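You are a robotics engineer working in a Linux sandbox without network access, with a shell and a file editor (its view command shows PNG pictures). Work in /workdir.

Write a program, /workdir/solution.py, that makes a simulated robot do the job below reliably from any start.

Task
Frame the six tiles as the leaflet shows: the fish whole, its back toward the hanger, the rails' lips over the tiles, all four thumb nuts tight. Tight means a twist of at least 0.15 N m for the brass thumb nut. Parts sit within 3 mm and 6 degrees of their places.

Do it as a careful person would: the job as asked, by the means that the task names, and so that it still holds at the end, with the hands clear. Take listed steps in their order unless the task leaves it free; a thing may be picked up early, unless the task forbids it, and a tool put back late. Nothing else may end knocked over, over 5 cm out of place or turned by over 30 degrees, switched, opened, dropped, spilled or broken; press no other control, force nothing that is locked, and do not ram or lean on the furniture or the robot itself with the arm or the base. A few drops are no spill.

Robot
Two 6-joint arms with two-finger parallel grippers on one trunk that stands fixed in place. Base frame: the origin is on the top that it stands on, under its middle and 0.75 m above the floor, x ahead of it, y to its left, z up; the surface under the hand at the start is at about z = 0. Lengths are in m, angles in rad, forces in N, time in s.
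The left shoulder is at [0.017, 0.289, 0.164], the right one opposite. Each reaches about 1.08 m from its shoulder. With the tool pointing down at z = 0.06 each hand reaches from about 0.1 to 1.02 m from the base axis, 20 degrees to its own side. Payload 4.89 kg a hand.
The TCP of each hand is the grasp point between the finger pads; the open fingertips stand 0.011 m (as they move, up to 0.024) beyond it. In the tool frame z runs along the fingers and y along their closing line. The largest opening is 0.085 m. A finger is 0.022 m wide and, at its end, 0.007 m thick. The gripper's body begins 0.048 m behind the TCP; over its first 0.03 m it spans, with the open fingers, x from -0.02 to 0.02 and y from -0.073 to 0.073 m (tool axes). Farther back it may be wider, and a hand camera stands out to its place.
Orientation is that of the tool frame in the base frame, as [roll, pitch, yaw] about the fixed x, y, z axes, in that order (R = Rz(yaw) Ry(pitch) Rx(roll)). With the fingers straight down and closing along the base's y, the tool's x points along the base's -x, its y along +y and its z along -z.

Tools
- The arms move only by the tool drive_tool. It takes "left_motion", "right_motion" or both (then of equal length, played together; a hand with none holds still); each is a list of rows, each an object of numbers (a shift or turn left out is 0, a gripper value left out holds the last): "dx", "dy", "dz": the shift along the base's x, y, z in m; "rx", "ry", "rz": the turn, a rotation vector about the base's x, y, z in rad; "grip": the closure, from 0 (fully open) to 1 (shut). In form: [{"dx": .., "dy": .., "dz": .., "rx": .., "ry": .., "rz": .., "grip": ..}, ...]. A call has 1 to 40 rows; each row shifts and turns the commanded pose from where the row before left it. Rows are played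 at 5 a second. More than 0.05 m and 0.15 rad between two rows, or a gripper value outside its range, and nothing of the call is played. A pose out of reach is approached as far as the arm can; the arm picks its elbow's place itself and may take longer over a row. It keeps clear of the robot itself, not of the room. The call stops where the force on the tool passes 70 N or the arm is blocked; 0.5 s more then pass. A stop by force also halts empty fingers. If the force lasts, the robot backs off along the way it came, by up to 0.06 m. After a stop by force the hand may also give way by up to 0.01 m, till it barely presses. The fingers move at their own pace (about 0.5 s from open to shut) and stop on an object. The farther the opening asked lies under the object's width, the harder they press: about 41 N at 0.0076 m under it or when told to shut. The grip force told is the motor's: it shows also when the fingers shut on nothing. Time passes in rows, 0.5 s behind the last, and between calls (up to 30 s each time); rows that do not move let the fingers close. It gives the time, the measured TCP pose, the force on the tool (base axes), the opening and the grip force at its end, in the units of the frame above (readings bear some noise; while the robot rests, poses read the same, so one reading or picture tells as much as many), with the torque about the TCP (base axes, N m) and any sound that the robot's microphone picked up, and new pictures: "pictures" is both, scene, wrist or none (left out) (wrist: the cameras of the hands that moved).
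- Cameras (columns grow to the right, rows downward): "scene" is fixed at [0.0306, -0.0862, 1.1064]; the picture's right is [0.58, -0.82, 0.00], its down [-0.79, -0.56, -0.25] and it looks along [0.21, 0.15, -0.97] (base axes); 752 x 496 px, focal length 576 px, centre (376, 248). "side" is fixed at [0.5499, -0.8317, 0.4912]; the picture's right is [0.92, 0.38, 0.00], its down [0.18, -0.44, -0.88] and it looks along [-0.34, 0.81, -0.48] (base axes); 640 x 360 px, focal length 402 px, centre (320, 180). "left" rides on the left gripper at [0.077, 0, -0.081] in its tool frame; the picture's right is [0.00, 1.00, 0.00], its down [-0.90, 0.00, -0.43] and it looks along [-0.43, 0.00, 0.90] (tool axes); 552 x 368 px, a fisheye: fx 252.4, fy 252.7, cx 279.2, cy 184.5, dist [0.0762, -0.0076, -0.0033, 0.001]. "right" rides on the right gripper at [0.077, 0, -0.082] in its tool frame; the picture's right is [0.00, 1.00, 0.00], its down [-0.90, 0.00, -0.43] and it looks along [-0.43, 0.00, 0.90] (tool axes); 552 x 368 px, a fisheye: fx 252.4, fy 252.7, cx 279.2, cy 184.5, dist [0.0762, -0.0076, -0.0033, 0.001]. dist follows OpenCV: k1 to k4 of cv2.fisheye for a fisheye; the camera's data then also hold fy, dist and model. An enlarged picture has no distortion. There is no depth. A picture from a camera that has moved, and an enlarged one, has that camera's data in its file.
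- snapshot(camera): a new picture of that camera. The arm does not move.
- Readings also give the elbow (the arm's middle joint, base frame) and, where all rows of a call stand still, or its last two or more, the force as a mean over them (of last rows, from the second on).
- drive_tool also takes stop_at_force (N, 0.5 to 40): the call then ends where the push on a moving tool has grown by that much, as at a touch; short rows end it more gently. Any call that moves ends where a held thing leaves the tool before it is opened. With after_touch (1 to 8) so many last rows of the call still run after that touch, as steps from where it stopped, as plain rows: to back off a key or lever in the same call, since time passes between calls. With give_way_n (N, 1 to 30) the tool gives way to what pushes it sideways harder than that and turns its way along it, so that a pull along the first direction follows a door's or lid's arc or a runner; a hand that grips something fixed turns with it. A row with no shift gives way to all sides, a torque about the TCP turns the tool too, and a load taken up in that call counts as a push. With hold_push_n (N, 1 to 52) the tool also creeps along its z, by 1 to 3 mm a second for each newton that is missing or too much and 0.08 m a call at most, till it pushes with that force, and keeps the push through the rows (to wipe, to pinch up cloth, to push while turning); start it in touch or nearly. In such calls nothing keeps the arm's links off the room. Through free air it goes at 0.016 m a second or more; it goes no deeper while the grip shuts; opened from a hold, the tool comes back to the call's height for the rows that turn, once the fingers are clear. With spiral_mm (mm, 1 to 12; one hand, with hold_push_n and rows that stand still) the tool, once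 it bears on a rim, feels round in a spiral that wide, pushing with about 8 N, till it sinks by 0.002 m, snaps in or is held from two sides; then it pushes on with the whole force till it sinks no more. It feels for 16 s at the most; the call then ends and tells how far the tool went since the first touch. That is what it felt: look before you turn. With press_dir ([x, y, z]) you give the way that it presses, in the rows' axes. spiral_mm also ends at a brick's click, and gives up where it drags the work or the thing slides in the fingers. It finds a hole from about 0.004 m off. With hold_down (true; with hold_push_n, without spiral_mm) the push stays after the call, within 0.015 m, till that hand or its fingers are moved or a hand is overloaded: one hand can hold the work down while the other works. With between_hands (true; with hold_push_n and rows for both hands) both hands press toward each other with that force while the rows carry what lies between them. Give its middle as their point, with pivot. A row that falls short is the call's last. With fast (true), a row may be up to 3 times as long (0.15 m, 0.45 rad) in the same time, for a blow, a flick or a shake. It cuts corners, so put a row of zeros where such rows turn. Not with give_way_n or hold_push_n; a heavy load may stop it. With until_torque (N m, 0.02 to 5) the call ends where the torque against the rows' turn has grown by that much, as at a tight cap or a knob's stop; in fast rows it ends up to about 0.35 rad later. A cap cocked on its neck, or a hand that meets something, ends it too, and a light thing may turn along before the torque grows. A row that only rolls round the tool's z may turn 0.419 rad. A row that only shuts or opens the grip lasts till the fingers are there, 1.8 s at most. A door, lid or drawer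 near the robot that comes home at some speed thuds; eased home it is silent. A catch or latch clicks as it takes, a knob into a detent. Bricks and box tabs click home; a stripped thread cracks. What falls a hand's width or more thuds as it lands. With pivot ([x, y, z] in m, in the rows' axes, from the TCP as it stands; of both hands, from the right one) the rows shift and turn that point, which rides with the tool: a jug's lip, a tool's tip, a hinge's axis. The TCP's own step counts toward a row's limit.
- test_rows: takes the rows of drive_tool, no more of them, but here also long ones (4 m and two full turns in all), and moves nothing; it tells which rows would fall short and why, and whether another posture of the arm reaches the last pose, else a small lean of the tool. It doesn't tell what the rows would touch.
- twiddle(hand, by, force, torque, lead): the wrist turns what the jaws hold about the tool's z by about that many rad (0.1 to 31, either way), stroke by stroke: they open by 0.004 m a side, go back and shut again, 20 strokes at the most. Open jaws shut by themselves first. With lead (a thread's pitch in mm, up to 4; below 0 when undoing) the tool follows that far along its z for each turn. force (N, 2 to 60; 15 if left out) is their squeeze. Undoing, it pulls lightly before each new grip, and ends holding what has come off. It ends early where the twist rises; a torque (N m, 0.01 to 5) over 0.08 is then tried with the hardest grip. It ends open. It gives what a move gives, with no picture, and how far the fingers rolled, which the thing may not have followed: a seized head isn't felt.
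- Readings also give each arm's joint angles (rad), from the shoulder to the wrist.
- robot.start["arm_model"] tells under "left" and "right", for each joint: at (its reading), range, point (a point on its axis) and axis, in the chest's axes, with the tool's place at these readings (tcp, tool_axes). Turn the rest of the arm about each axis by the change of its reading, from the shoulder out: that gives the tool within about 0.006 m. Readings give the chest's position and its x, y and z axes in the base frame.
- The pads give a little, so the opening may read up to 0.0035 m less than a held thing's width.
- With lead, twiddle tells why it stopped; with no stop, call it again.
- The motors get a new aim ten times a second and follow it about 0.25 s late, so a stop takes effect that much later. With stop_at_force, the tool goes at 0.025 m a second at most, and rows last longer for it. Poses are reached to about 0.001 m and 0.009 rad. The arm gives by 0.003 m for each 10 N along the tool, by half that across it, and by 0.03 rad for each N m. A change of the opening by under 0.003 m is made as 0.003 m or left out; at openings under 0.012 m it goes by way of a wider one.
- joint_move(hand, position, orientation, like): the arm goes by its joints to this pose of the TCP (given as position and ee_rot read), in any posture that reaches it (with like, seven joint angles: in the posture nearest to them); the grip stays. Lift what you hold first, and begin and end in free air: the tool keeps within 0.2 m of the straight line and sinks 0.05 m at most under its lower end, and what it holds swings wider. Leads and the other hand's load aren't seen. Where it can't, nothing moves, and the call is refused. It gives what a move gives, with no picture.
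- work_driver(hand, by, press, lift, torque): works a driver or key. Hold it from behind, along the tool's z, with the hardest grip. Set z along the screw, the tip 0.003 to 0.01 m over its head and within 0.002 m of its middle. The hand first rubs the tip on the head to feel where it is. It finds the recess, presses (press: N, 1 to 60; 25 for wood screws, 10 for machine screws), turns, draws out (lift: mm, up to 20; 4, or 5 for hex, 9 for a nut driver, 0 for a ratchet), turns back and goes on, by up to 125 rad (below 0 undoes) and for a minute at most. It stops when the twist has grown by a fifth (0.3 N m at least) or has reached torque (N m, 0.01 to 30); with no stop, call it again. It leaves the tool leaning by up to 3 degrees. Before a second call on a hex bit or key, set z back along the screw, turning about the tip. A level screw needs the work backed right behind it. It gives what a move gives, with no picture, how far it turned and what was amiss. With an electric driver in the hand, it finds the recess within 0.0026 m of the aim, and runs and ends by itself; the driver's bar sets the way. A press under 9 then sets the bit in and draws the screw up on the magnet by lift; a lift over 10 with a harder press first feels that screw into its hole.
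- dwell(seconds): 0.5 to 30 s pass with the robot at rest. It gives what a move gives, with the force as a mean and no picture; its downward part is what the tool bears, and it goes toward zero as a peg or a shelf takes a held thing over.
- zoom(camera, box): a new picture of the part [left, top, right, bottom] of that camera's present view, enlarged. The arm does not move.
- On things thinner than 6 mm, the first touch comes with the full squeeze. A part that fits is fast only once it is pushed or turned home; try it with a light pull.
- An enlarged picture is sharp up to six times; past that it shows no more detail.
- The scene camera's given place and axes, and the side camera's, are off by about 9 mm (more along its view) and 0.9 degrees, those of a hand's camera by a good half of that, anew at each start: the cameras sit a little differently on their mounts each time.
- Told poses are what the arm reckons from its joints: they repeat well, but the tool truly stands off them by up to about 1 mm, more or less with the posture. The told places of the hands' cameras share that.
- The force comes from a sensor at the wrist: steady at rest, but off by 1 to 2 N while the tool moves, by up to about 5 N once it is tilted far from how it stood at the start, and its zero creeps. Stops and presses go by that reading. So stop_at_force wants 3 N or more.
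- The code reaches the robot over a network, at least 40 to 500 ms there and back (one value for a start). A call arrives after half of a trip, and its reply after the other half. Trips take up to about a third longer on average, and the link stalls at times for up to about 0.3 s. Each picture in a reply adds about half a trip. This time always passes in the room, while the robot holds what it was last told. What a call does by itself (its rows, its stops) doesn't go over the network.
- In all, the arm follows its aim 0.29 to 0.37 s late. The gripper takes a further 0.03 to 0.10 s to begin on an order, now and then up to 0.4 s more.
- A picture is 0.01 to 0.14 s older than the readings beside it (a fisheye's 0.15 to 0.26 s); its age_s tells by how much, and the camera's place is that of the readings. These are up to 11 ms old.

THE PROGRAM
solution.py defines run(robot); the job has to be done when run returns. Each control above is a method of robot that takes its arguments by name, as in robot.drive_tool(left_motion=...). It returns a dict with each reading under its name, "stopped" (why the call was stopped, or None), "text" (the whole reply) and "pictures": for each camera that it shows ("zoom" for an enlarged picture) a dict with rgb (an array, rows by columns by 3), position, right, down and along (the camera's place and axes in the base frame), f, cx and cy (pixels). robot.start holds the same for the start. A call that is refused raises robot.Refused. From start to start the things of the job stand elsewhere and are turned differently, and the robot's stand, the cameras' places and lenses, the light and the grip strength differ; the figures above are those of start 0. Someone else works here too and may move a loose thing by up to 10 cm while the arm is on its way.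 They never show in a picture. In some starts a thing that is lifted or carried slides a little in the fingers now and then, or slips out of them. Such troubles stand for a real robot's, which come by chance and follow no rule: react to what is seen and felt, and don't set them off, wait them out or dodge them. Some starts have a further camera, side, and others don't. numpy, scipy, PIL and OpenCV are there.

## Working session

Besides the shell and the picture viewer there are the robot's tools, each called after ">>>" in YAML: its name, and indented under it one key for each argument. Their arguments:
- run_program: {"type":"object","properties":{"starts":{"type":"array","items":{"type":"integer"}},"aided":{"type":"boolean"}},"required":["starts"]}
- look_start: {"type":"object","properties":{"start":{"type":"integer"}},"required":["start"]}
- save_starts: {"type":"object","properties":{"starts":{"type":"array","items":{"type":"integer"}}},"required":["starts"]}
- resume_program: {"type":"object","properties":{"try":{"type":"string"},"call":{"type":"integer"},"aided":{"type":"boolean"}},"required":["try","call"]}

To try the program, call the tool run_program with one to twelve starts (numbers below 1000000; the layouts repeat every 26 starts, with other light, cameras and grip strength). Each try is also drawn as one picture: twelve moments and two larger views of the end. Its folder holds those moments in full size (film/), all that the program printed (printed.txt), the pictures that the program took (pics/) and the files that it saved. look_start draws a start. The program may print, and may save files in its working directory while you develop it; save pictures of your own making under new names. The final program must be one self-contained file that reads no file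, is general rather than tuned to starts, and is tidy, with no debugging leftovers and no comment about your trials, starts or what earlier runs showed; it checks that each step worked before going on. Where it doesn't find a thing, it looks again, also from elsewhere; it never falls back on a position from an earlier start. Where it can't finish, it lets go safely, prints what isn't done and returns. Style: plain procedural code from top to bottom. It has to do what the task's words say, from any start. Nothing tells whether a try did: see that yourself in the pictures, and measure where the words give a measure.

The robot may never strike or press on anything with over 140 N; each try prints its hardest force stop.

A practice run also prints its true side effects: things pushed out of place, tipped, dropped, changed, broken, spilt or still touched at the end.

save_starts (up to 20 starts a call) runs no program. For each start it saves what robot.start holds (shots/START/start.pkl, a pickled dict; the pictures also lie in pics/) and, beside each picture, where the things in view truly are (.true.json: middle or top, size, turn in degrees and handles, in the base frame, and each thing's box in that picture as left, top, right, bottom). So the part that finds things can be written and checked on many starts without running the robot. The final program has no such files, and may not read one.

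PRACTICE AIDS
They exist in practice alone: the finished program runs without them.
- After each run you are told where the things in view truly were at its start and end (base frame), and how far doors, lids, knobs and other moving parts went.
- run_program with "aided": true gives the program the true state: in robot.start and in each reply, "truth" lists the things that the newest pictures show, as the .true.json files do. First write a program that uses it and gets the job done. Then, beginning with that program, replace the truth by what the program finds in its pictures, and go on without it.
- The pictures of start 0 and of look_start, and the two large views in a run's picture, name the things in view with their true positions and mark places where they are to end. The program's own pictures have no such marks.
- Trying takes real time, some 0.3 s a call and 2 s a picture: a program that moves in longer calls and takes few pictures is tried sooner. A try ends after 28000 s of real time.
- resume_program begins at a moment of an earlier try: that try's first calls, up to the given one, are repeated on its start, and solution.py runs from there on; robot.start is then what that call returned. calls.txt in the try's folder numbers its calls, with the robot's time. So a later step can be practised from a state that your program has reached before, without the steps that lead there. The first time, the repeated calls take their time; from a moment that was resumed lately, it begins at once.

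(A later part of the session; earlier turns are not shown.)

```bash
cd /workdir; cat src/35_find.py src/37_stray.py src/55_calibrate.py
```

```text
# ---------------------------------------------------------------- finding things in a picture

def lattice(low, high, step):
    """The middles of the cells that cover a rectangle, as rows along x."""
    xs, ys = (np.arange(a + step / 2, b, step) for a, b in zip(low, high))
    return np.stack(np.meshgrid(xs, ys), axis=-1)


def colours_at(view, pose, flat, z):
    """The log colours at these points of a pose's plane, and which of the points the view shows."""
    points = moved(pose, np.concatenate([flat, np.full((*flat.shape[:-1], 1), z)], axis=-1))
    shown = seen(view, points.reshape(-1, 3)).reshape(flat.shape[:-1])
    return sample(view["log"], project(view, points)), shown


def from_above(view, area, z):
    """What the view shows of an area, redrawn from straight above: the cells' places, their colours, which are shown."""
    coarse = lattice(*area, 0.01)
    eye = view["pose"][:3, 3]
    steep = np.linalg.norm(coarse - eye[:2], axis=-1) < eye[2] * np.tan(STEEPEST_SLANT)
    coarse = coarse[colours_at(view, np.eye(4), coarse, z)[1] & steep]
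    if len(coarse) < 4:
        return None
    flat = lattice(coarse.min(axis=0) - 0.01, coarse.max(axis=0) + 0.01, GRAIN)
    points = np.dstack([flat, np.full(flat.shape[:2], z)])
    quarters = [(x * GRAIN / 4, y * GRAIN / 4, 0) for x, y in product((-1, 1), repeat=2)]
    colours = np.mean([sample(view["log"], project(view, points + quarter)) for quarter in quarters], axis=0)
    return flat, colours, colours_at(view, np.eye(4), flat, z)[1]


def best_matches(flat, field, stencils, count, spacing):
    """The scores and poses at which the stencils, one for each turn, match the field best; none closer than spacing."""
    size = max(len(stencil) for stencil in stencils.values()) // 2
    room = [fft.next_fast_len(max(n + size, 2 * size + 1)) for n in field.shape]
    spectrum = fft.fft2(field.astype(np.complex64), room)
    scores = [np.roll(fft.ifft2(spectrum * fft.fft2(stencil.astype(np.complex64), room).conj()).real, size, axis=(0, 1))
              [:len(flat), :flat.shape[1]] for stencil in stencils.values()]
    best, turns = np.max(scores, axis=0), np.array(list(stencils))[np.argmax(scores, axis=0)]
    matches = []
    for _ in range(count):
        peak = np.unravel_index(best.argmax(), best.shape)
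        matches.append((float(best[peak]), pose_at(*flat[peak], 0, turns[peak])))
        best[np.linalg.norm(flat - flat[peak], axis=-1) < spacing] = -1
    return matches


def edge_field(colours, shown):
    """Each cell's edge direction as a complex number of twice its angle, near 1 in size where the edge is clear."""
    smooth = cv2.GaussianBlur(colours, (0, 0), 0.7)
    field = ((np.gradient(smooth, axis=1) + 1j * np.gradient(smooth, axis=0)) ** 2).sum(axis=2)
    return field * cv2.erode(shown.astype(np.uint8), np.ones((3, 3))) / (np.abs(field) + 0.03 ** 2)


@cache
def outline_stencils(kind):
    """The edge field that a kind's outline makes, for each of its turns."""
    low, high = SHAPES[kind]["outline"][:, :2] @ [1, 1j]
    half = (high - low) / 2
    if kind == "nut":
        normals = np.exp(2j * np.pi * np.arange(48) / 48)
        points, turns = half.real * normals, [0.0]
    else:
        corners = [half, -half.conjugate(), -half, half.conjugate()]
        sides = [np.linspace(corners[i - 1], corners[i], int(abs(corners[i] - corners[i - 1]) / MM)) for i in range(4)]
        points = np.concatenate(sides)
        normals = np.concatenate([np.full(len(side), 1j ** i) for i, side in enumerate(sides)])
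        turns = np.arange(0, np.pi / (2 if kind == "tile" else 1), 1.5 * GRAIN / abs(half))
    size = int(abs(half) / GRAIN) + 1
    stencils = {turn: np.zeros((2 * size + 1, 2 * size + 1), complex) for turn in turns}
    for turn, stencil in stencils.items():
        cells = np.rint(points * np.exp(1j * turn) / GRAIN) + size * (1 + 1j)
        np.add.at(stencil, (cells.imag.astype(int), cells.real.astype(int)), (normals * np.exp(1j * turn)) ** 2 / len(points))
    return stencils


def pattern_of(face):
    """A face without its grain and without the slow shading that glare leaves on it."""
    return cv2.GaussianBlur(face, (0, 0), 1.5) - cv2.GaussianBlur(face, (0, 0), 5)


@cache
def tile_faces():
    """Each tile's face at one cell a millimetre, cut from the leaflet's picture."""
    def dots(points):
        return np.rint((np.array(points) + [72, 48]) * 8).astype(np.int32)

    picture = np.zeros((96 * 8, 144 * 8, 3), np.uint8)
    corners = {colour: (column * 48 + 48, row * 24 + 24) for colour, (column, row) in TILE_PLACES.items()}
    for colour, (x, y) in corners.items():
        picture[8 * y:8 * (y + 48), 8 * x:8 * (x + 48)] = PAINTS[colour]
    for outline in FISH_FINS + [FISH_BACK + [(x, -y) for x, y in FISH_BACK[::-1]]]:
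        cv2.fillPoly(picture, [dots(outline)], PAINTS["white"])
        cv2.polylines(picture, [dots(outline)], True, PAINTS["line"], 7)
    cv2.polylines(picture, [dots(line) for line in FISH_LINES + WEEDS], False, PAINTS["line"], 6)
    for middle, radius, paint in [(spot, 24, "spot") for spot in FISH_SPOTS] + [(FISH_EYE, 31, "line")]:
        cv2.circle(picture, dots(middle).tolist(), radius, PAINTS[paint], -1)
    for middle, radius in BUBBLES:
        cv2.circle(picture, dots(middle).tolist(), int(8 * radius), PAINTS["white"], 7)
    picture = np.log(cv2.resize(picture, (144, 96), interpolation=cv2.INTER_AREA).astype(np.float32) + 25)
    return {colour: pattern_of(picture[y + 2:y + 46, x + 2:x + 46]) for colour, (x, y) in corners.items()}


def correlation(a, b):
    a, b = a - a.mean(axis=0), b - b.mean(axis=0)
    return float((a * b).sum() / np.sqrt((a * a).sum() * (b * b).sum() + 1e-9))


def fit_flat(view, kind, pose, reach=3 * MM):
    """Refines the pose of a thing that lies flat."""
    turn = 0.0 if kind == "nut" else reach / np.abs(SHAPES[kind]["outline"]).max()
    return fit_pose([view], SHAPES[kind], pose, [reach, reach, 0.7 * MM, 0.004, 0.004, max(turn, 1e-4)], reach, turn)


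def stands_out(view, kind, pose, weights, strip):
    """How well a mix of the colours follows a part's silhouette in a strip of its plane."""
    eye, z = view["pose"][:3, 3], SHAPES[kind]["outline"][1, 2] - 2 * MM
    flat = lattice(*np.sort(strip, axis=0), MM)
    colours, shown = colours_at(view, pose, flat, z)
    points = moved(pose, np.c_[flat[shown], np.full(shown.sum(), z)])
    covered = hidden(points + 0.2 * (points - eye), eye, [(pose, SHAPES[kind])])
    return correlation(colours[shown] @ weights, 1.0 * covered) if shown.mean() > 0.5 else 0.0


def read_tile(view, pose):
    face, shown = colours_at(view, pose, lattice([-22 * MM] * 2, [22 * MM] * 2, MM), 10 * MM)
    if shown.mean() < 0.6:
        return 0.0, None, pose
    face = pattern_of(face)
    match, colour, turn = max((correlation(face[shown], np.rot90(known, -turn)[shown]), colour, turn)
                              for colour, known in tile_faces().items() for turn in range(4))
    return match, colour, pose @ pose_at(yaw=turn * np.pi / 2)


def match_face(view, colour, poses):
    """The pose, up to 12 mm from one of these, at which the view shows this tile's piece of the picture; or None."""
    best, match = None, 0.48
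    for pose in poses:
        faces, shown = colours_at(view, pose, lattice([-34 * MM] * 2, [34 * MM] * 2, MM), 10 * MM)
        for x, y in product(range(-12, 13), repeat=2):
            cut = np.s_[y + 12:y + 56, x + 12:x + 56]
            if shown[cut].mean() > 0.5:
                likeness = correlation(pattern_of(faces[cut])[shown[cut]], tile_faces()[colour][shown[cut]])
                if likeness > match:
                    best, match = pose @ pose_at(x * MM, y * MM), likeness
    return best


def read_rail(view, kind, pose):
    ways = [pose @ pose_at(yaw=turn) @ pose_at(0, -GRIPS[kind][0]) for turn in (0, np.pi)]
    pose, share = max((fit_flat(view, kind, way, 7 * MM) for way in ways), key=lambda fit: fit[1])
    end = SHAPES[kind]["outline"][1, 0]
    ends = [[(side * (end - 0.028), -0.019), (side * (end + 0.012), 0.023)] for side in (-1, 1)]
    return share * min(stands_out(view, kind, pose, [-1, -1, -1], strip) for strip in ends), None, pose


def read_nut(view, pose):
    circle = np.exp(2j * np.pi * np.arange(16) / 16) * [[1.2 * MM], [7 * MM]]
    hole, face = colours_at(view, pose, np.stack([circle.real, circle.imag], axis=-1), 14 * MM)[0].mean(axis=(1, 2))
    return stands_out(view, "nut", pose, [0, 1, -1], [[-0.022] * 2, [0.022] * 2]) * (face - hole > 0.1), None, pose


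def read_part(view, kind, pose):
    """Judges what lies at a matched outline: how like that kind it is, its colour, and its pose the right way round."""
    if "rail" in kind:
        return read_rail(view, kind, pose)
    pose = fit_flat(view, kind, pose)[0]
    return read_tile(view, pose) if kind == "tile" else read_nut(view, pose)


def has_hanger(view, pose):
    """Whether there is brass where the hanger of a board at this pose would be, and none to either side of it."""
    patches = [colours_at(view, pose, lattice((x - 0.007, 0.078), (x + 0.007, 0.09), MM), 0.01) for x in (0, -0.035, 0.035)]
    brass = [np.median(colours @ [0, 1, -1]) for colours, _ in patches]
    return patches[0][1].mean() > 0.5 and brass[0] - np.median(brass[1:]) > 0.15 and brass[0] > max(brass[1:]) + 0.05


def same_way_round(pose):
    """A board's pose, turned by half a turn if that brings it nearer to the one last known."""
    return pose @ pose_at(yaw=np.pi * (abs(yaw_of(inv(cell["board"]) @ pose)) > np.pi / 2))


def find_board(view, area, certainty):
    """The board's pose, by its outline and its brass hanger, or None."""
    plan = from_above(view, area, BOARD_TOP)
    if plan is None:
        return None
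    score, pose = best_matches(plan[0], edge_field(*plan[1:]), outline_stencils("board"), 1, 0)[0]
    if score < certainty:
        return None
    hung = [way for way in (pose, pose @ pose_at(yaw=np.pi)) if has_hanger(view, way)]
    if len(hung) == 1:
        return hung[0]
    return None if cell["board"] is None else same_way_round(pose)


def find_leaflet(view):
    """The pose of the leaflet's foot, where a pale sheet rises from the wood, or None."""
    plan = from_above(view, BENCH + [(0.3, 0), (0.05, 0)], 0.0)
    if plan is None:
        return None
    flat, colours, shown = plan
    paleness = np.clip(colours @ [-1, 0, 1] - np.median((colours @ [-1, 0, 1])[shown]), 0, 0.25) * shown / 0.25
    cells, stencils = lattice([-0.261] * 2, [0.261] * 2, GRAIN), {}
    for turn in np.radians(np.arange(-114, -65, 2)):
        x, y = np.moveaxis(cells @ pose_at(yaw=turn)[:2, :2], -1, 0)
        sheet = (abs(x) < LEAFLET[0] / 2) & (y > 0) & (y < 0.03)
        around = (abs(x) < LEAFLET[0] / 2 + 0.04) & (abs(y) < 0.03) & ~sheet
        stencils[turn] = sheet / sheet.sum() - around / around.sum()
    score, pose = best_matches(flat, paleness, stencils, 1, 0)[0]
    return pose if score > 0.3 else None

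# ---------------------------------------------------------------- finding a part that lies anyhow
# Many poses are tried at once, given as arrays of rotation matrices and of the part's middles.

@cache
def sparse_edges(kind):
    """Points on a part's edges, from its middle; the edges' directions; and which of them show in each of the OUTLOOKS."""
    shape = SHAPES[kind]
    points, directions, _ = points_along([(a, b, 14 * MM, False) for a, b in shape["lines"]], shape["rings"], 4)
    if kind == "nut":
        knurl = points_along([], [(0, 0, 9.5 * MM, 12 * MM, 12)])[0]
        points, directions = np.vstack([points, knurl]), np.vstack([directions, np.tile([0, 0, 1], (12, 1))])
    middle = shape["outline"].mean(axis=0)
    shown = [~hidden(points, middle + 0.2 * outlook, [(np.eye(4), shape)]) for outlook in OUTLOOKS]
    return np.float32(points - middle), np.float32(directions), np.array(shown)


def evidence(view, kind, place, reach, grain):
    """A view redrawn on the bench round a place: its edge field, weakened at known things' edges, and the kind's tint."""
    flat, known = lattice(*area_round(place, reach), grain), [(cell["board"], assembly())] + solids(cell["parts"])
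    blur = 0.3 * grain * view["f"][0] / np.linalg.norm(view["pose"][:3, 3] - place[:3, 3])
    colours, shown = colours_at(dict(view, log=cv2.GaussianBlur(view["log"], (0, 0), blur)), np.eye(4), flat, 0.0)
    eye, explained = view["pose"][:3, 3], np.zeros(shown.shape, np.uint8)
    for pose, shape in known:
        rays = moved(pose, edge_samples(dict(view, blockers=known), shape, pose)[0]) - eye
        for x, y in np.rint((eye[:2] - rays[:, :2] * eye[2] / rays[:, 2:] - flat[0, 0]) / grain).astype(int):
            cv2.circle(explained, (x, y), 1, 1, -1)
    field = edge_field(colours, shown) * (1 - 0.5 * explained)
    tint = np.where(shown, np.clip((colours - np.median(colours[shown], axis=0)) @ TINTS[kind], 0, 1), 0.5)
    return np.float32(eye), np.float32((eye[:2] - flat[0, 0]) / grain), grain, np.float32(np.dstack([field.real, field.imag, tint]))


def agreement(clues, kind, turns, middles):
    """How well the evidence of several views agrees with a part at each pose; edges of one direction alone count little."""
    points, directions, shown = sparse_edges(kind)
    turns, middles = np.float32(turns), np.float32(middles)
    x, y, z = (turns @ points.T + middles[..., None]).transpose(1, 0, 2)
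    dx, dy, dz = (turns @ directions.T).transpose(1, 0, 2)
    met = full = tint = 0.0
    for eye, foot, grain, field in clues:
        weight = shown[(np.einsum("nij,ni->nj", turns, eye - middles) @ OUTLOOKS.T).argmax(axis=1)]
        slant_x, slant_y = (x - eye[0]) / (z - eye[2]), (y - eye[1]) / (z - eye[2])
        cells = np.dstack([foot[0] - slant_x * (eye[2] / grain), foot[1] - slant_y * (eye[2] / grain)])
        found = sample(field, cells)
        way = weight * (dx - slant_x * dz + 1j * (dy - slant_y * dz)) ** 2
        size = np.abs(way) + 1e-6
        match = -(found[..., 0] * way.real + found[..., 1] * way.imag)
        met += match.sum(axis=1) - 0.7 * np.abs((match / size * way).sum(axis=1))
        full += size.sum(axis=1) - 0.7 * np.abs(way.sum(axis=1))
        tint += sample(field[..., 2], 0.6 * cells[:, ::4] + 0.4 * cells.mean(axis=1, keepdims=True)).mean(axis=1)
    return met / full + 0.4 * tint / len(clues) - 20 * np.maximum(-z.min(axis=1) - 3 * MM, 0)


def fittest(clues, kind, turns, middles, blur):
    """From each row of poses the one that agrees best with the evidence, blurred by that much (m); and their scores."""
    soft = [(eye, foot, grain, cv2.GaussianBlur(field, (0, 0), blur / grain)) for eye, foot, grain, field in clues]
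    scores = agreement(soft, kind, turns.reshape(-1, 3, 3), middles.reshape(-1, 3)).reshape(middles.shape[:2])
    best = np.arange(len(scores)), scores.argmax(axis=1)
    return turns[best], middles[best], scores[best]


def climb(clues, kind, turns, middles, first, last):
    """Improves poses by ever smaller random steps, dropping the worst as it goes. Gives the middles' poses, best first."""
    generator, size = np.random.default_rng(0), np.ptp(SHAPES[kind]["outline"], axis=0)
    for step in np.geomspace(first, last, 14):
        shifts, tilts = generator.normal(0, step, (2, len(turns), 30, 3)) * np.linspace(0, 1, 30)[:, None]
        tilts = Rotation.from_rotvec(tilts.reshape(-1, 3) / np.linalg.norm(size / 2 * (1 - np.eye(3)), axis=1)).as_matrix()
        turns, middles, scores = fittest(clues, kind, turns[:, None] @ tilts.reshape(-1, 30, 3, 3), middles[:, None] + shifts,
                                         0.3 * MM + step / 2)
        kept = np.argsort(-scores)[:int(0.9 * len(scores))]
        turns, middles = turns[kept], middles[kept]
    return [small_move([*middle, *turn]) for middle, turn in zip(middles, Rotation.from_matrix(turns).as_rotvec())]


def distinct(poses, points, spacing):
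    """The poses in turn, but for those that put all of the points within spacing of where an earlier one does."""
    taken = []
    for pose in poses:
        if all(np.linalg.norm(moved(pose, points) - earlier, axis=1).max() > spacing for earlier in taken):
            taken.append(moved(pose, points))
            yield pose


def middle_of(kind):
    return pose_at(*SHAPES[kind]["outline"].mean(axis=0))


def known_already(point):
    return from_things(np.r_[point, 0.0], things()) < -3 * MM


def rough_poses(views, kind, place):
    """Where round a place the middle of a part of this kind may lie, the likeliest first, from many poses drawn by lot."""
    clues = [evidence(view, kind, place, STRAY_REACH + 0.1, GRAIN) for view in views]
    generator, half, seeds = np.random.default_rng(0), np.ptp(SHAPES[kind]["outline"], axis=0) / 2, []
    for spread in (0.1, 0.3, 1.0) * 8:
        tilts = generator.normal(0, spread * np.minimum(0.03 / half[1::-1], 2), (9000, 2))
        turns = Rotation.from_euler("xyz", np.c_[tilts, generator.uniform(0, 2 * np.pi, 9000)]).as_matrix()
        middles = np.c_[place[:2, 3] + generator.normal(0, STRAY_REACH / 3, (9000, 2)),
                        np.abs(turns[:, 2]) @ half + generator.uniform(-3 * MM, FRAME_TOP, 9000)]
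        seeds.append(fittest(clues, kind, turns.reshape(25, -1, 3, 3), middles.reshape(25, -1, 3), 3 * MM)[:2])
    poses = climb(clues, kind, *map(np.concatenate, zip(*seeds)), 5 * MM, MM)
    return distinct((pose for pose in poses if not known_already(pose[:3, 3])), [(0, 0, 0)], 0.025)


def exact_pose(views, kind, rough):
    """A part's pose near a rough one of its middle, which may be rolled or turned wrongly; and the share of edges met."""
    shape, generator = SHAPES[kind], np.random.default_rng(0)
    radius = np.linalg.norm(shape["outline"][1, :2])
    clues = [evidence(view, kind, rough, radius + 0.06, MM) for view in views]
    turns = rough[:3, :3] @ Rotation.from_euler("ZX", list(product((0, np.pi), np.arange(24) * np.pi / 12)) * 12).as_matrix()
    poses = climb(clues, kind, turns, rough[:3, 3] + generator.normal(0, 4 * MM, (len(turns), 3)), 5 * MM, 0.5 * MM)
    marks = [(0, 0, -0.015), (0, 0, 0.015)] if kind == "nut" else outline_corners(shape, inv(middle_of(kind)))
    spreads = [2 * MM] * 3 + [0.15, 2 * MM / radius, 1e-4 if kind == "nut" else 2 * MM / radius]
    fits = [fit_pose(views, shape, pose @ inv(middle_of(kind)), spreads) for pose in islice(distinct(poses, marks, 4 * MM), 6)]
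    sunk = [-moved(pose @ middle_of(kind), sparse_edges(kind)[0])[:, 2].min() for pose, _ in fits]
    return fits[np.argmax([share - 100 * max(0, depth - 2 * MM) for (_, share), depth in zip(fits, sunk)])]


def way_up(views, pose, colour):
    """A tile's pose turned to where its face is: the side that shows its piece of the picture, else the less seen one.

    Gives None if it shows another tile's.
    """
    sides = [pose, pose @ small_move([0, 0, 10 * MM, np.pi, 0, 0])]
    facing = [[side[:3, 2] @ (view["pose"][:3, 3] - side[:3, 3]) for view in views] for side in sides]
    reads = [read_tile(view, side) for side, fronts in zip(sides, facing) for view, front in zip(views, fronts) if front > 0.03]
    match, shown, turned = max(reads, key=lambda read: read[0], default=(0.0, None, pose))
    if match > 0.55:
        return turned if shown == colour else None
    return sides[np.argmin(np.max(facing, axis=1))]

# ---------------------------------------------------------------- getting bearings

def board_points(margin):
    return outline_corners(SHAPES["board"], cell["board"], margin)


def area_round(pose, reach):
    return pose[:2, 3] + [[-reach], [reach]]


def scene_views():
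    """The scene camera's views with the arms parked in one way after another, as each way hides other things."""
    for number in (2, 1, 0, 3, 4):
        for hand in HANDS + HANDS[:1]:
            park(hand, parking_spots(hand)[number])
        yield look("scene")


def overview():
    """The board and the leaflet as the scene camera sees them; None for one that it doesn't find."""
    board = leaflet = None
    for view in scene_views():
        board = find_board(view, BENCH, 0.65) if board is None else board
        leaflet = find_leaflet(view) if leaflet is None else leaflet
        if board is not None and leaflet is not None:
            return levelled(fit_flat(view, "board", board)[0], 0), leaflet
    return board, leaflet


def viewing_spot(hand, place, number):
    """One of nine spots over a place, high and low and all round, if it leaves the arm ample room."""
    over = spot_at(*place[:2, 3], (0.19, 0.11)[number % 2])
    over[3] = polar_of(hand, over)[0] + np.radians(37.5) * (number - 4)
    side = (0.055, 0.055, -0.055, -0.055)[number % 4]
    offsets = [(-0.03, side), (0.02, side), (-0.03, -side), (0.02, -side), (0, 0), (0.05, 0)]
    spots = [spot_at(*moved(pose_of(over), [x, y, 0]), over[3]) for x, y in offsets]
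    return next((spot for spot in spots if clearance(hand, spot, FULL_GAP, travelling=True) > 0.02), None)


def sight_board(view):
    """The board's pose in the frame of a camera that is not yet calibrated, or None."""
    pose = find_board(view, area_round(cell["board"], 0.25), 0.4)
    if pose is None:
        return None
    for reach in (8 * MM, 3 * MM):
        pose, share = fit_pose([view], SHAPES["board"], pose, [0.01] * 3 + [0.02] * 3, reach, 0.03, WIDE_REACHES)
    return inv(view["pose"]) @ pose if share > 0.55 else None


def solve_mount(cameras, sightings):
    """The camera's correction and the board's x, y and yaw that agree best with these sightings."""
    corners = [(x, y, 0.02) for x, y in STUDS]

    def misses(x):
        gaps = [moved(camera @ small_move(x) @ sighting, corners) - moved(pose_at(x[6], x[7], 0, x[8]), corners)
                for camera, sighting in zip(cameras, sightings)]
        return np.concatenate([np.ravel(gaps), 0.1 * x[:6]])

    guess = cameras[-1] @ sightings[-1]
    return least_squares(misses, [0] * 6 + [*guess[:2, 3], yaw_of(guess)], loss="cauchy", f_scale=2 * MM).x


def calibrate_hand(hand):
    """Finds how the hand's camera sits on its mount, and where the board lies, from views all round."""
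    views, cameras, sightings = [], [], []
    for number in range(9):
        spot = viewing_spot(hand, cell["board"], number)
        if spot is None or not travel(hand, spot, FULL_GAP):
            continue
        view = look(hand, board_points(0.025 if views else 0.06))
        sighting = sight_board(view)
        if sighting is None:
            continue
        views.append(view)
        cameras.append(view["pose"] @ inv(cell["correction"][hand]))
        sightings.append(sighting)
        rough = solve_mount(cameras, sightings)
        cell["correction"][hand], cell["board"] = small_move(rough), pose_at(rough[6], rough[7], 0, rough[8])
    if len(views) < 5:
        return False
    for view, camera in zip(views, cameras):
        view["pose"] = camera @ cell["correction"][hand]

    def place(x, view):
        return view["pose"] @ inv(small_move(x)) @ inv(view["pose"]) @ cell["board"] @ pose_at(x[6], x[7], 0, x[8])

    x, share = fit_edges(views, SHAPES["board"], place, [0.005] * 3 + [0.01] * 6)
    cell["correction"][hand] = cell["correction"][hand] @ small_move(x)
    cell["board"] = cell["board"] @ pose_at(x[6], x[7], 0, x[8])
    note("calibrated", hand, len(views), share)
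    return share > 0.55


def get_bearings():
    """Finds the board and the leaflet and calibrates the cameras on the board. Tells whether a hand can work."""
    for hand in HANDS:
        start = spot_of(hand)
        move(hand, np.array([min(start[0], DRAWN_BACK), *start[1:]]))
    for _ in range(3):
        board, leaflet = overview()
        if board is None:
            continue
        cell["board"], cell["leaflet"] = board, None if leaflet is None else pose_at(-SCENE_ERROR) @ leaflet
        cell["hands"] += [hand for hand in HANDS if hand not in cell["hands"] and calibrate_hand(hand)]
        if len(cell["hands"]) == 2 and apart(cell["board"], board) < 2 * SCENE_ERROR:
            break
    if not cell["hands"] or board is None:
        return False
    shift, camera = cell["board"] @ inv(same_way_round(board)), cell["lens"]["scene"]["pose"]
    cell["correction"]["scene"] = inv(camera) @ shift @ camera
    cell["leaflet"] = None if leaflet is None else shift @ leaflet
    return True
```

```bash
cd /workdir; cat src/60_survey.py src/70_choose.py src/75_recover.py
```

```text
# ---------------------------------------------------------------- keeping track of the loose parts
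# A part is a dict of its kind, colour and pose, the distance from which it was seen, and whether it is sure
# to lie the right way up.

def footprint(kind, pose, margin=0.0):
    """Balls along a part that lies at this pose, as wide as it is and a margin wider."""
    (left, front, _), (right, back, _) = SHAPES[kind]["outline"]
    radius = (back - front) / 2
    ends = moved(pose, [(left + radius, front + radius, 0), (right - radius, front + radius, 0)])
    return chain(*ends, radius + margin, 1 + int((right - left) / 0.02))


def lies_flat(part):
    return part["pose"][2, 3] == 0 and part["pose"][2, 2] == 1


def solids(parts):
    return [(part["pose"], SHAPES[part["kind"]]) for part in parts]


def find_parts(view, kinds):
    """The parts of these kinds that a view shows lying on the bench."""
    plan = from_above(view, BENCH, 12 * MM)
    if plan is None:
        return []
    field, eye, found = edge_field(*plan[1:]), view["pose"][:3, 3], []
    for kind in kinds:
        least_score, least_likeness = CERTAINTY[kind]
        for score, pose in best_matches(plan[0], field, outline_stencils(kind), 8, 0.02):
            taken = solids(found) + [(cell["board"], SHAPES["board"])]
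            if score < least_score or from_things(footprint(kind, pose, -6 * MM), taken) < 0:
                continue
            if from_leaflet(chain(pose[:3, 3], eye, 0, 40)) < 0:
                continue
            likeness, colour, pose = read_part(view, kind, pose)
            if likeness > least_likeness:
                found.append({"kind": kind, "colour": colour, "pose": levelled(pose, 0),
                              "range": np.linalg.norm(pose[:3, 3] - eye)})
    return found


def alike(a, b):
    return a["kind"] == b["kind"] and a["colour"] == b["colour"]


def forget(part):
    cell["parts"] = [known for known in cell["parts"] if known is not part]


def take_stock(view, kinds=tuple(KIT)):
    """Brings the list of parts up to date with a view."""
    for part in find_parts(view, kinds):
        same = next((known for known in cell["parts"] if alike(known, part) and apart(known["pose"], part["pose"]) < 0.015), part)
        if same["range"] > 0.7 * part["range"]:
            same.update(part)
        same.setdefault("sure", not cell["mishap"])
        cell["parts"] = [known for known in cell["parts"] if not (part["colour"] and alike(known, part))
                         and from_things(footprint(part["kind"], part["pose"], -6 * MM), solids([known])) > 0] + [same]


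def hand_views(near):
    """The hands' views of the bench from their lookouts, those nearest to a place first if one is given."""
    lookouts = [(hand, x, -INWARD[hand] * y, -INWARD[hand] * yaw) for group in (LOOKOUTS[:5], LOOKOUTS[5:])
                for hand in cell["hands"][::-1] for x, y, yaw in group]
    if near is not None:
        lookouts.sort(key=lambda lookout: apart(pose_at(*lookout[1:3]), near))
    for hand, x, y, yaw in lookouts:
        spots = [spot for turn in (0, 0.4, -0.4, 0.8, -0.8) for spot in windings(hand, pose_at(x, y, LOOKOUT_HEIGHT, yaw + turn))
                 if clearance(hand, spot, FULL_GAP, travelling=True) > 0.02]
        if spots and travel(hand, spots[0], FULL_GAP):
            yield look(hand)


def close_views(place, reach, numbers):
    """Views of what lies within reach of a place, from these viewing spots; by the nearer hand if it can."""
    rim = moved(pose_at(*place[:3, 3]), [(reach * np.cos(turn), reach * np.sin(turn), 0) for turn in np.arange(8) * np.pi / 4])
    for hand, number in product(sorted(cell["hands"], key=lambda hand: apart(hand_pose(hand), place)), numbers):
        spot = viewing_spot(hand, place, number)
        if spot is not None and travel(hand, spot, FULL_GAP):
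            yield look(hand, rim)


def search(found, near=None):
    """Looks over the bench, from one place after another, until found() says so. Tells whether it did."""
    for views in (hand_views(near), scene_views()):
        for view in views:
            take_stock(view)
            if found():
                return True
    return False


def kit_complete():
    return all(sum(part["kind"] == kind for part in cell["parts"]) >= count for kind, count in KIT.items())

# ---------------------------------------------------------------- choosing hand and grip
# A slot is a dict of name, kind, colour and pose, the last in the board's frame. It is filled once its part lies there,
# at some offset; done once that is trued up or tight; and idle if a nut was turned on it without taking the thread.

def slot_of(name, kind, pose, colour=None):
    return {"name": name, "kind": kind, "colour": colour, "pose": pose, "offset": np.eye(4),
            "filled": False, "done": False, "idle": False}


def leaflet_steps():
    """The slots in the leaflet's order, in groups whose order within is free."""
    tiles = [[slot_of(f"{colour} tile", "tile", pose_at(column * TILE_PITCH, row * TILE_PITCH / 2, BOARD_TOP), colour)]
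             for colour, (column, row) in TILE_PLACES.items()]
    x, y = STUDS[0]
    short = [slot_of(f"short rail at the {end}", "short rail", pose_at(side * x, 0, BOARD_TOP, side * np.pi / 2))
             for side, end in ((1, "tail"), (-1, "head"))]
    long = [slot_of(f"long rail at the {edge}", "long rail", pose_at(0, side * y, BOARD_TOP, (side > 0) * np.pi))
            for side, edge in ((1, "back"), (-1, "belly"))]
    nuts = [slot_of(f"thumb nut {number + 1}", "nut", pose_at(*stud, FRAME_TOP)) for number, stud in enumerate(STUDS)]
    return tiles + [short, long, nuts]


def fitted(but=None):
    """The parts that sit on the board, as (pose, shape) pairs."""
    return [(cell["board"] @ slot["pose"], SHAPES[slot["kind"]])
            for step in cell["steps"] for slot in step if slot["filled"] and slot is not but]


def assembly():
    """The board and the parts that sit on it as one shape."""
    whole = dict(SHAPES["board"])
    for pose, shape in fitted():
        pose = inv(cell["board"]) @ pose
        whole["lines"] = whole["lines"] + [moved(pose, line) for line in shape["lines"]]
        whole["boxes"] = whole["boxes"] + [np.sort(moved(pose, box), axis=0) for box in shape["boxes"]]
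        whole["rings"] = whole["rings"] + [(*moved(pose, ring[:3]), *ring[3:]) for ring in shape["rings"]]
        whole["posts"] = whole["posts"] + [post + [*pose[:2, 3], 0, pose[2, 3], pose[2, 3]] for post in shape["posts"]]
    return whole


def things(but=None):
    loose = [(part["pose"], SHAPES[part["kind"]]) for part in cell["parts"] if part is not but]
    return loose + [(cell["board"], SHAPES["board"])] + fitted(but)


def grip_width(kind, grip):
    """The width between the fingers: the part's thickness if they close on its top and bottom."""
    return SHAPES[kind]["outline"][1, 2] if abs(grip[2, 1]) > 0.7 else GRIPS[kind][1]


def open_gap(kind, grip):
    return grip_width(kind, grip) + GRIP_PLAY


def grips(kind):
    """The hand's upright poses on a part of this kind, with which it can be put in its slot."""
    side, width, tip, turns = GRIPS[kind]
    return [pose_at(0, side, tip + fingertip_drop(width), 2 * np.pi * turn / turns) for turn in range(turns)]


def to_surface(kind, direction):
    """How far it is from a part's middle to the surface of its outline, in a direction given in its own axes."""
    return (np.ptp(SHAPES[kind]["outline"], axis=0) / 2 / np.maximum(np.abs(direction), 1e-3)).min()


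def leaning_grips(part):
    """The hand's poses on a part however it lies, at all leans, each with the pads' lower corners as deep as they go."""
    kind, pose, others, found = part["kind"], part["pose"], things(but=part), []
    closings = [grip[:3, 1] for grip in grips(kind)] + [(0, 0, 1), (0, 0, -1)]
    for (x, y, z), lean, slide in product(closings @ pose[:3, :3].T, LEANS, RAIL_SLIDES if "rail" in kind else [0]):
        middle = moved(pose @ middle_of(kind), [slide, -GRIPS[kind][0] * (pose[2, 2] < -0.7), 0])
        hand = pose_of(spot_at(*middle, np.arctan2(-x, y), 0, np.arcsin(np.clip(z, -1, 1))))
        width, top = grip_width(kind, inv(pose) @ hand), to_surface(kind, hand[:3, 2] @ pose[:3, :3])
        tip = pose_of(spot_at(lean=lean)) @ pose_at(-7 * MM * np.clip(2 * lean, -1, 1), 0, fingertip_drop(width))
        for rise in np.arange(-2 * MM if "rail" in kind else -5 * MM, min(top, 0.024) - 2.5 * MM, MM) if abs(z) < STEEPEST_GRIP else ():
            deep = hand @ pose_at(z=rise) @ tip
            balls = hand_balls(spot_for(deep, 0)[None], width + GRIP_PLAY / 2)[0]
            if min((balls[:, 2] - balls[:, 3]).min(), from_things(balls, others), from_leaflet(balls)) > 2 * MM:
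                found.append(inv(pose) @ deep)
                break
    return found


def ease(hand, kind, grip, spots, others):
    """How roomy it is to come down to these spots and grip or let go there: 1 if amply, below 0 if not at all.

    It counts for less each time that the hand has failed there.
    """
    gap, load = open_gap(kind, grip), (SHAPES[kind], inv(grip))
    way = np.vstack([np.linspace(spot, aloft(spot, gap, load), 3) for spot in spots])
    arm = clearance(hand, way, gap, load)
    if arm <= 0:
        return -1.0
    gripper = hand_balls(way, gap)
    over_bench = (gripper[..., 2] - gripper[..., 3])[gripper[..., 3] > 0.01].min()
    failures = sum(failed == hand and np.abs((spot - spots[0]) * SPOT_SCALE).max() < 0.03 for failed, spot in cell["failures"])
    return min(1.0, arm / 0.015, from_things(gripper, others) / (5 * MM), over_bench / 0.012) * 0.5 ** failures


def picks(part, ways):
    """The ways to take a part with one of these grips: (ease, hand, the grip's number, the grip, the spot)."""
    found = [(ease(hand, part["kind"], grip, [spot], things(but=part)), hand, number, grip, spot)
             for hand in cell["hands"] for number, grip in enumerate(ways) for spot in windings(hand, part["pose"] @ grip)]
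    return [pick for pick in found if pick[0] > 0]


def stand_off(slot, grip):
    """Where a tile is set down, in its slot's frame: off the ribs, and off a neighbour that is in a finger's way."""
    if slot["kind"] != "tile":
        return np.eye(4)
    column, row = TILE_PLACES[slot["colour"]]
    laid = {TILE_PLACES[s["colour"]] for step in cell["steps"] for s in step if s["filled"] and s["kind"] == "tile"}
    across = int(abs(grip[1, 1]) > 0.5)
    out = np.array([column, row]) * OFF_THE_RIBS
    if laid & ({(column, -row)} if across else {(column - 1, row), (column + 1, row)}):
        out[across] *= STAND_OFF / OFF_THE_RIBS
        return pose_at(*out) if out[across] else None
    return pose_at(*out)


def puts(slot):
    """The ways to fill a slot: (ease, hand, the grip's number, the spot, the stroke a nut can be turned by, cost)."""
    found, kind = [], slot["kind"]
    for hand, (number, grip) in product(cell["hands"], enumerate(grips(kind))):
        offset = stand_off(slot, grip)
        for spot in [] if offset is None else windings(hand, cell["board"] @ slot["pose"] @ offset @ grip):
            for stroke in STROKES if kind == "nut" else [0.0]:
                sweep = np.linspace(spot, spot - spot_at(yaw=stroke), 1 + int(stroke / 0.3))
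                cost = 0.5 * np.linalg.norm(offset[:2, 3]) / STAND_OFF - 0.3 * stroke
                found.append((ease(hand, kind, grip, sweep, []), hand, number, spot, stroke, cost))
                if found[-1][0] >= 1:
                    break
    return [put for put in found if put[0] > 0]


def plans(parts, ways_in):
    """The ways to bring one of the parts straight to a slot, given as pairs of a slot and a put; best first."""
    found = []
    for part in filter(lies_flat, parts):
        for pick_ease, hand, number, grip, pick in picks(part, grips(part["kind"])):
            for slot, (put_ease, put_hand, put_number, put, stroke, cost) in ways_in:
                if hand != put_hand or (number != put_number and slot["kind"] != "nut"):
                    continue
                effort = np.abs((put - pick) * SPOT_SCALE).sum() + np.abs((spot_of(hand) - pick) * SPOT_SCALE).sum()
                cost += 0.3 * effort + 4 * max(0, np.linalg.norm(pick[:2] - ARM_BASE[hand]) - 0.7)
                found.append({"part": part, "slot": slot, "hand": hand, "grip": grip, "pick": pick, "put": put,
                              "stroke": stroke, "ease": min(pick_ease, put_ease), "cost": cost})
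    return sorted(found, key=lambda plan: plan["cost"] - 4 * plan["ease"])


def free_places(part):
    """Poses on the bench with ample room all round for this part, the nearest first."""
    places = [pose_at(x, y, 0, yaw_of(part["pose"]) + turn) for x in np.arange(0.14, 0.43, 0.03)
              for y in np.arange(-0.33, 0.34, 0.03) for turn in np.radians([0, 45, -45, 90, -90])]
    places.sort(key=lambda pose: apart(pose, part["pose"]) + 0.04 * abs(yaw_of(inv(pose) @ part["pose"])))
    for pose in places:
        balls = footprint(part["kind"], pose, 0.03)
        if from_things(balls, things(but=part)) > 0 and from_leaflet(balls) > 0.015:
            yield pose


def laying(kind, grip):
    """The hand's pose over a place for laying a part down as nearly upright as it can without letting it fall far.

    Also gives a cost for the tilt that is left, the fall and the hand's own tilt.
    """
    spots = np.array([spot_at(lean=lean, roll=roll) for lean, roll in LAYING_TILTS])
    ups = Rotation.from_euler("ZYX", spots[:, 3:]).as_matrix()[:, 2]
    corners, balls = outline_corners(SHAPES[kind], inv(grip)), hand_balls(spots, open_gap(kind, grip))
    heights = np.maximum(-(ups @ corners.T).min(axis=1), (1.4 * balls[..., 3] - balls[..., 2]).max(axis=1))
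    costs = np.arccos(np.clip(ups @ grip[2, :3], -1, 1)) + 25 * (heights + ups @ corners.mean(axis=0))
    costs += 0.15 * np.abs(spots[:, 4:]).sum(axis=1)
    hand = pose_at(z=heights[costs.argmin()]) @ pose_of(spots[costs.argmin()])
    return inv(levelled(hand @ inv(grip), 0)) @ hand, costs.min()


def weakness(kind, grip):
    """A cost for a grip's being off the part's middle and shallow."""
    tip = moved(inv(middle_of(kind)) @ grip, [0, 0, -fingertip_drop(grip_width(kind, grip))])
    return 5 * abs(tip[0]) + 30 * max(0, tip @ grip[:3, 2])


def laying_spot(hand, part, grip, places, yaw):
    """The roomiest spot for a hand, now wound to this yaw, to lay the part at one of the places; or None."""
    over = laying(part["kind"], grip)[0]
    spots = [spot for pose in places for spot in windings(hand, pose @ over)]
    eases = np.array([ease(hand, part["kind"], grip, [spot], things(but=part)) for spot in spots])
    return spots[np.argmax(eases - [0.01 * abs(spot[3] - yaw) for spot in spots])] if (eases > 0.3).any() else None


def padded(balls):
    return balls.reshape(-1, 4) * [1, 1, 1, 1.25]


def gripper_at(kind, grip):
    """The balls of the open gripper at a grip, in the part's frame."""
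    balls = hand_balls(np.zeros((1, 6)), open_gap(kind, grip))[0]
    return np.c_[moved(grip, balls[:, :3]), balls[:, 3]]


def meeting(kind, grip_of):
    """The spots at which both hands, standing in a V, can have their grips on a part; not over the board if there is room."""
    left, right = (grip_of[hand][:3, 2] for hand in HANDS)
    turn = Rotation.align_vectors([(0, 0, 1), (0, 1, 0)], [left + right, left - right])[0]
    pose = small_move([0, 0, 0, *turn.as_rotvec()]) @ inv(middle_of(kind))
    height = TRAVEL_HEIGHTS[0] - outline_corners(SHAPES[kind], pose)[:, 2].min()
    for x, y in sorted(MEETING_PLACES, key=lambda place: -min(apart(pose_at(*place), cell["board"]), 0.18)):
        for pair in product(*(windings(hand, pose_at(x, y, height) @ pose @ grip_of[hand]) for hand in HANDS)):
            spots = dict(zip(HANDS, pair))
            rooms = [clearance(hand, spots[hand], open_gap(kind, grip_of[hand]), (SHAPES[kind], inv(grip_of[hand])),
                               drawn_back(spots[other(hand)], MEETING_RUN_UP)) for hand in HANDS]
            links = [np.concatenate(arm_balls(hand, spots[hand][None])[:2], axis=1)[0] for hand in HANDS]
            if min(rooms) > 0.008 and min(between(links[n], whole_arm(HANDS[1 - n], *pair[1 - n])) for n in (0, 1)) > ARMS_APART:
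                return spots
    return None


def handovers(ways_out, places):
    """The ways to turn a part over by passing it to the other hand, which takes it from its top; best first."""
    part, kind = ways_out[0]["part"], ways_out[0]["part"]["kind"]
    seconds = [(grip, weakness(kind, grip), padded(gripper_at(kind, grip))) for grip in leaning_grips(dict(part, pose=pose_at(x=-9)))]
    pairs = []
    for plan in ways_out:
        giver = padded(gripper_at(kind, plan["grip"]))
        for second, cost, taker in seconds:
            opening = np.arccos(np.clip(second[:3, 2] @ plan["grip"][:3, 2], -1, 1))
            if 1 < opening < WIDEST_MEETING and between(giver, taker) > 3 * MM:
                pairs.append(dict(plan, second=second, cost=plan["cost"] + 3 * cost + opening))
    for plan in sorted(pairs, key=lambda plan: plan["cost"])[:40]:
        taker = other(plan["hand"])
        spots = meeting(kind, {plan["hand"]: plan["grip"], taker: plan["second"]})
        put = spots and laying_spot(taker, part, plan["second"], places, spots[taker][3])
        if put is not None:
            yield dict(plan, meeting=spots, put=put)


def detours(parts, ways_in):
    """The ways to move a part that lies awkwardly to a free place, from which it can be taken upright; best first."""
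    enough, found = 0.95 * max(put[0] for _, put in ways_in), []
    for part in parts:
        kind = part["kind"]
        ways_out = [{"part": part, "slot": None, "meeting": None, "hand": hand, "grip": grip, "pick": pick, "ease": pick_ease,
                     "cost": 3 * weakness(kind, grip) + 0.5 * np.abs(pick[4:]).sum() - 1.5 * pick_ease}
                    for pick_ease, hand, _, grip, pick in picks(part, leaning_grips(part))]
        places = list(islice((pose for pose in islice(free_places(part), 200 if ways_out else 0)
                              if any(plan["ease"] >= enough for plan in plans([dict(part, pose=pose)], ways_in))), 16))
        alone = [dict(plan, cost=plan["cost"] + 3 * laying(kind, plan["grip"])[1]) for plan in ways_out if places]
        for plan in sorted(alone, key=lambda plan: plan["cost"])[:12]:
            found.append(dict(plan, put=laying_spot(plan["hand"], part, plan["grip"], places, plan["pick"][3])))
        if places and len(cell["hands"]) == 2 and part["pose"][2, 2] < -0.5:
            found += islice(handovers(ways_out, places), 3)
    return sorted((plan for plan in found if plan["put"] is not None), key=lambda plan: plan["cost"])

# ---------------------------------------------------------------- looking for a part that isn't where it was

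def candidates(slot):
    return [part for part in cell["parts"] if alike(part, slot)]


def vacant(step):
    return [slot for slot in step if not slot["filled"]]


def all_at_hand(step):
    return len(candidates(step[0])) >= len(vacant(step))


def mislay(place, mishap):
    """Notes where a part was last. After a mishap it may lie any way up."""
    cell["mislaid"], cell["mishap"] = place, cell["mishap"] or mishap
    note("MISLAID", place, mishap)


def lies_in(slot, pose):
    """Whether a part at this pose has come to lie in the slot, near enough to be finished there."""
    offset = inv(cell["board"] @ slot["pose"]) @ pose
    shift, height, tilt, turn = SLOT_REACH[slot["kind"]]
    return (not slot["idle"] and not differ(offset, np.eye(4), shift, turn) and -3 * MM < offset[2, 3] < height
            and offset[2, 2] > np.cos(tilt))


def examine(step, rough):
    """Looks closely at a rough pose of a part's middle. If such a part as the step wants lies there, takes note of it."""
    kind, colour = step[0]["kind"], step[0]["colour"]
    reach = np.linalg.norm(SHAPES[kind]["outline"][1, :2]) + 0.016
    views = list(islice(close_views(rough, reach, np.roll((3, 5, 7, 1, 4, 2, 6), -cell["attempts"])), 3))
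    pose, share = exact_pose(views, kind, rough) if views else (None, 0.0)
    note("examine", kind, colour, rough, pose, share)
    if share < 0.55 or known_already((pose @ middle_of(kind))[:3, 3]):
        return False
    if kind == "tile":
        pose = way_up(views, pose, colour)
    elif kind == "nut":
        pose = pose @ pose_at(yaw=np.arctan2(pose[2, 1], pose[2, 0]))
    if pose is None:
        return False
    for slot in vacant(step):
        if lies_in(slot, pose):
            slot.update(filled=True, offset=inv(cell["board"] @ slot["pose"]) @ pose)
            return True
    flat = pose[2, 2] > np.cos(0.1 if kind == "nut" else 0.04) and pose[2, 3] < 2.5 * MM
    cell["parts"].append({"kind": kind, "colour": colour, "pose": levelled(pose, 0) if flat else pose, "range": 0.0, "sure": True})
    return True


def make_sure(step):
    """Examines the step's parts that may not lie the right way up."""
    for part in candidates(step[0]):
        if not part["sure"]:
            forget(part)
            examine(step, part["pose"] @ middle_of(part["kind"]))


def look_round(step, place):
    """Looks round a place for a part that the step wants, however it may lie. Tells whether all are at hand then."""
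    kind, views = step[0]["kind"], []
    for view in islice(close_views(place, STRAY_REACH, np.roll((4, 6, 2, 0, 8), -cell["attempts"])), 3):
        views.append(view)
        take_stock(view, [kind])
        if all_at_hand(step):
            make_sure(step)
        if all_at_hand(step):
            return True
    if views and apart(place, cell["board"]) < 2 * STRAY_REACH:
        follow_board(views)
    for rough in islice(rough_poses(views, kind, place), 3) if views else ():
        if examine(step, rough) and all_at_hand(step):
            return True
    return False


def match_board(view, guess):
    """The pose near the guess at which the board, with all that sits on it, matches the view best; and how well."""
    return max((fit_pose([view], assembly(), guess, BOARD_SPREADS, reach, turn, REACHES[:2])
                for reach, turn in ((4 * MM, 0.02), (14 * MM, 0.06))), key=lambda fit: fit[1])


def follow_board(views):
    """Brings the board's pose up to date with the view that shows it best."""
    pose, share = max((match_board(view, cell["board"]) for view in views), key=lambda fit: fit[1])
    if share > 0.6:
        cell["board"] = levelled(pose, 0)


def look_for(step):
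    """Looks for what the step lacks: where a part was last, on the board, all over the bench, and then patch by patch."""
    places = [place for place in (cell["mislaid"], cell["board"]) if place is not None]
    if any(look_round(step, place) for place in places):
        return
    cell["searches"] += 1
    if not search(lambda: all_at_hand(step), places[0]):
        patches = [pose_at(x, y) for x in (0.08, 0.24, 0.4) for y in np.arange(-0.48, 0.49, 0.16)]
        for patch in sorted(patches, key=lambda patch: apart(patch, places[0])):
            if look_round(step, patch):
                return
```

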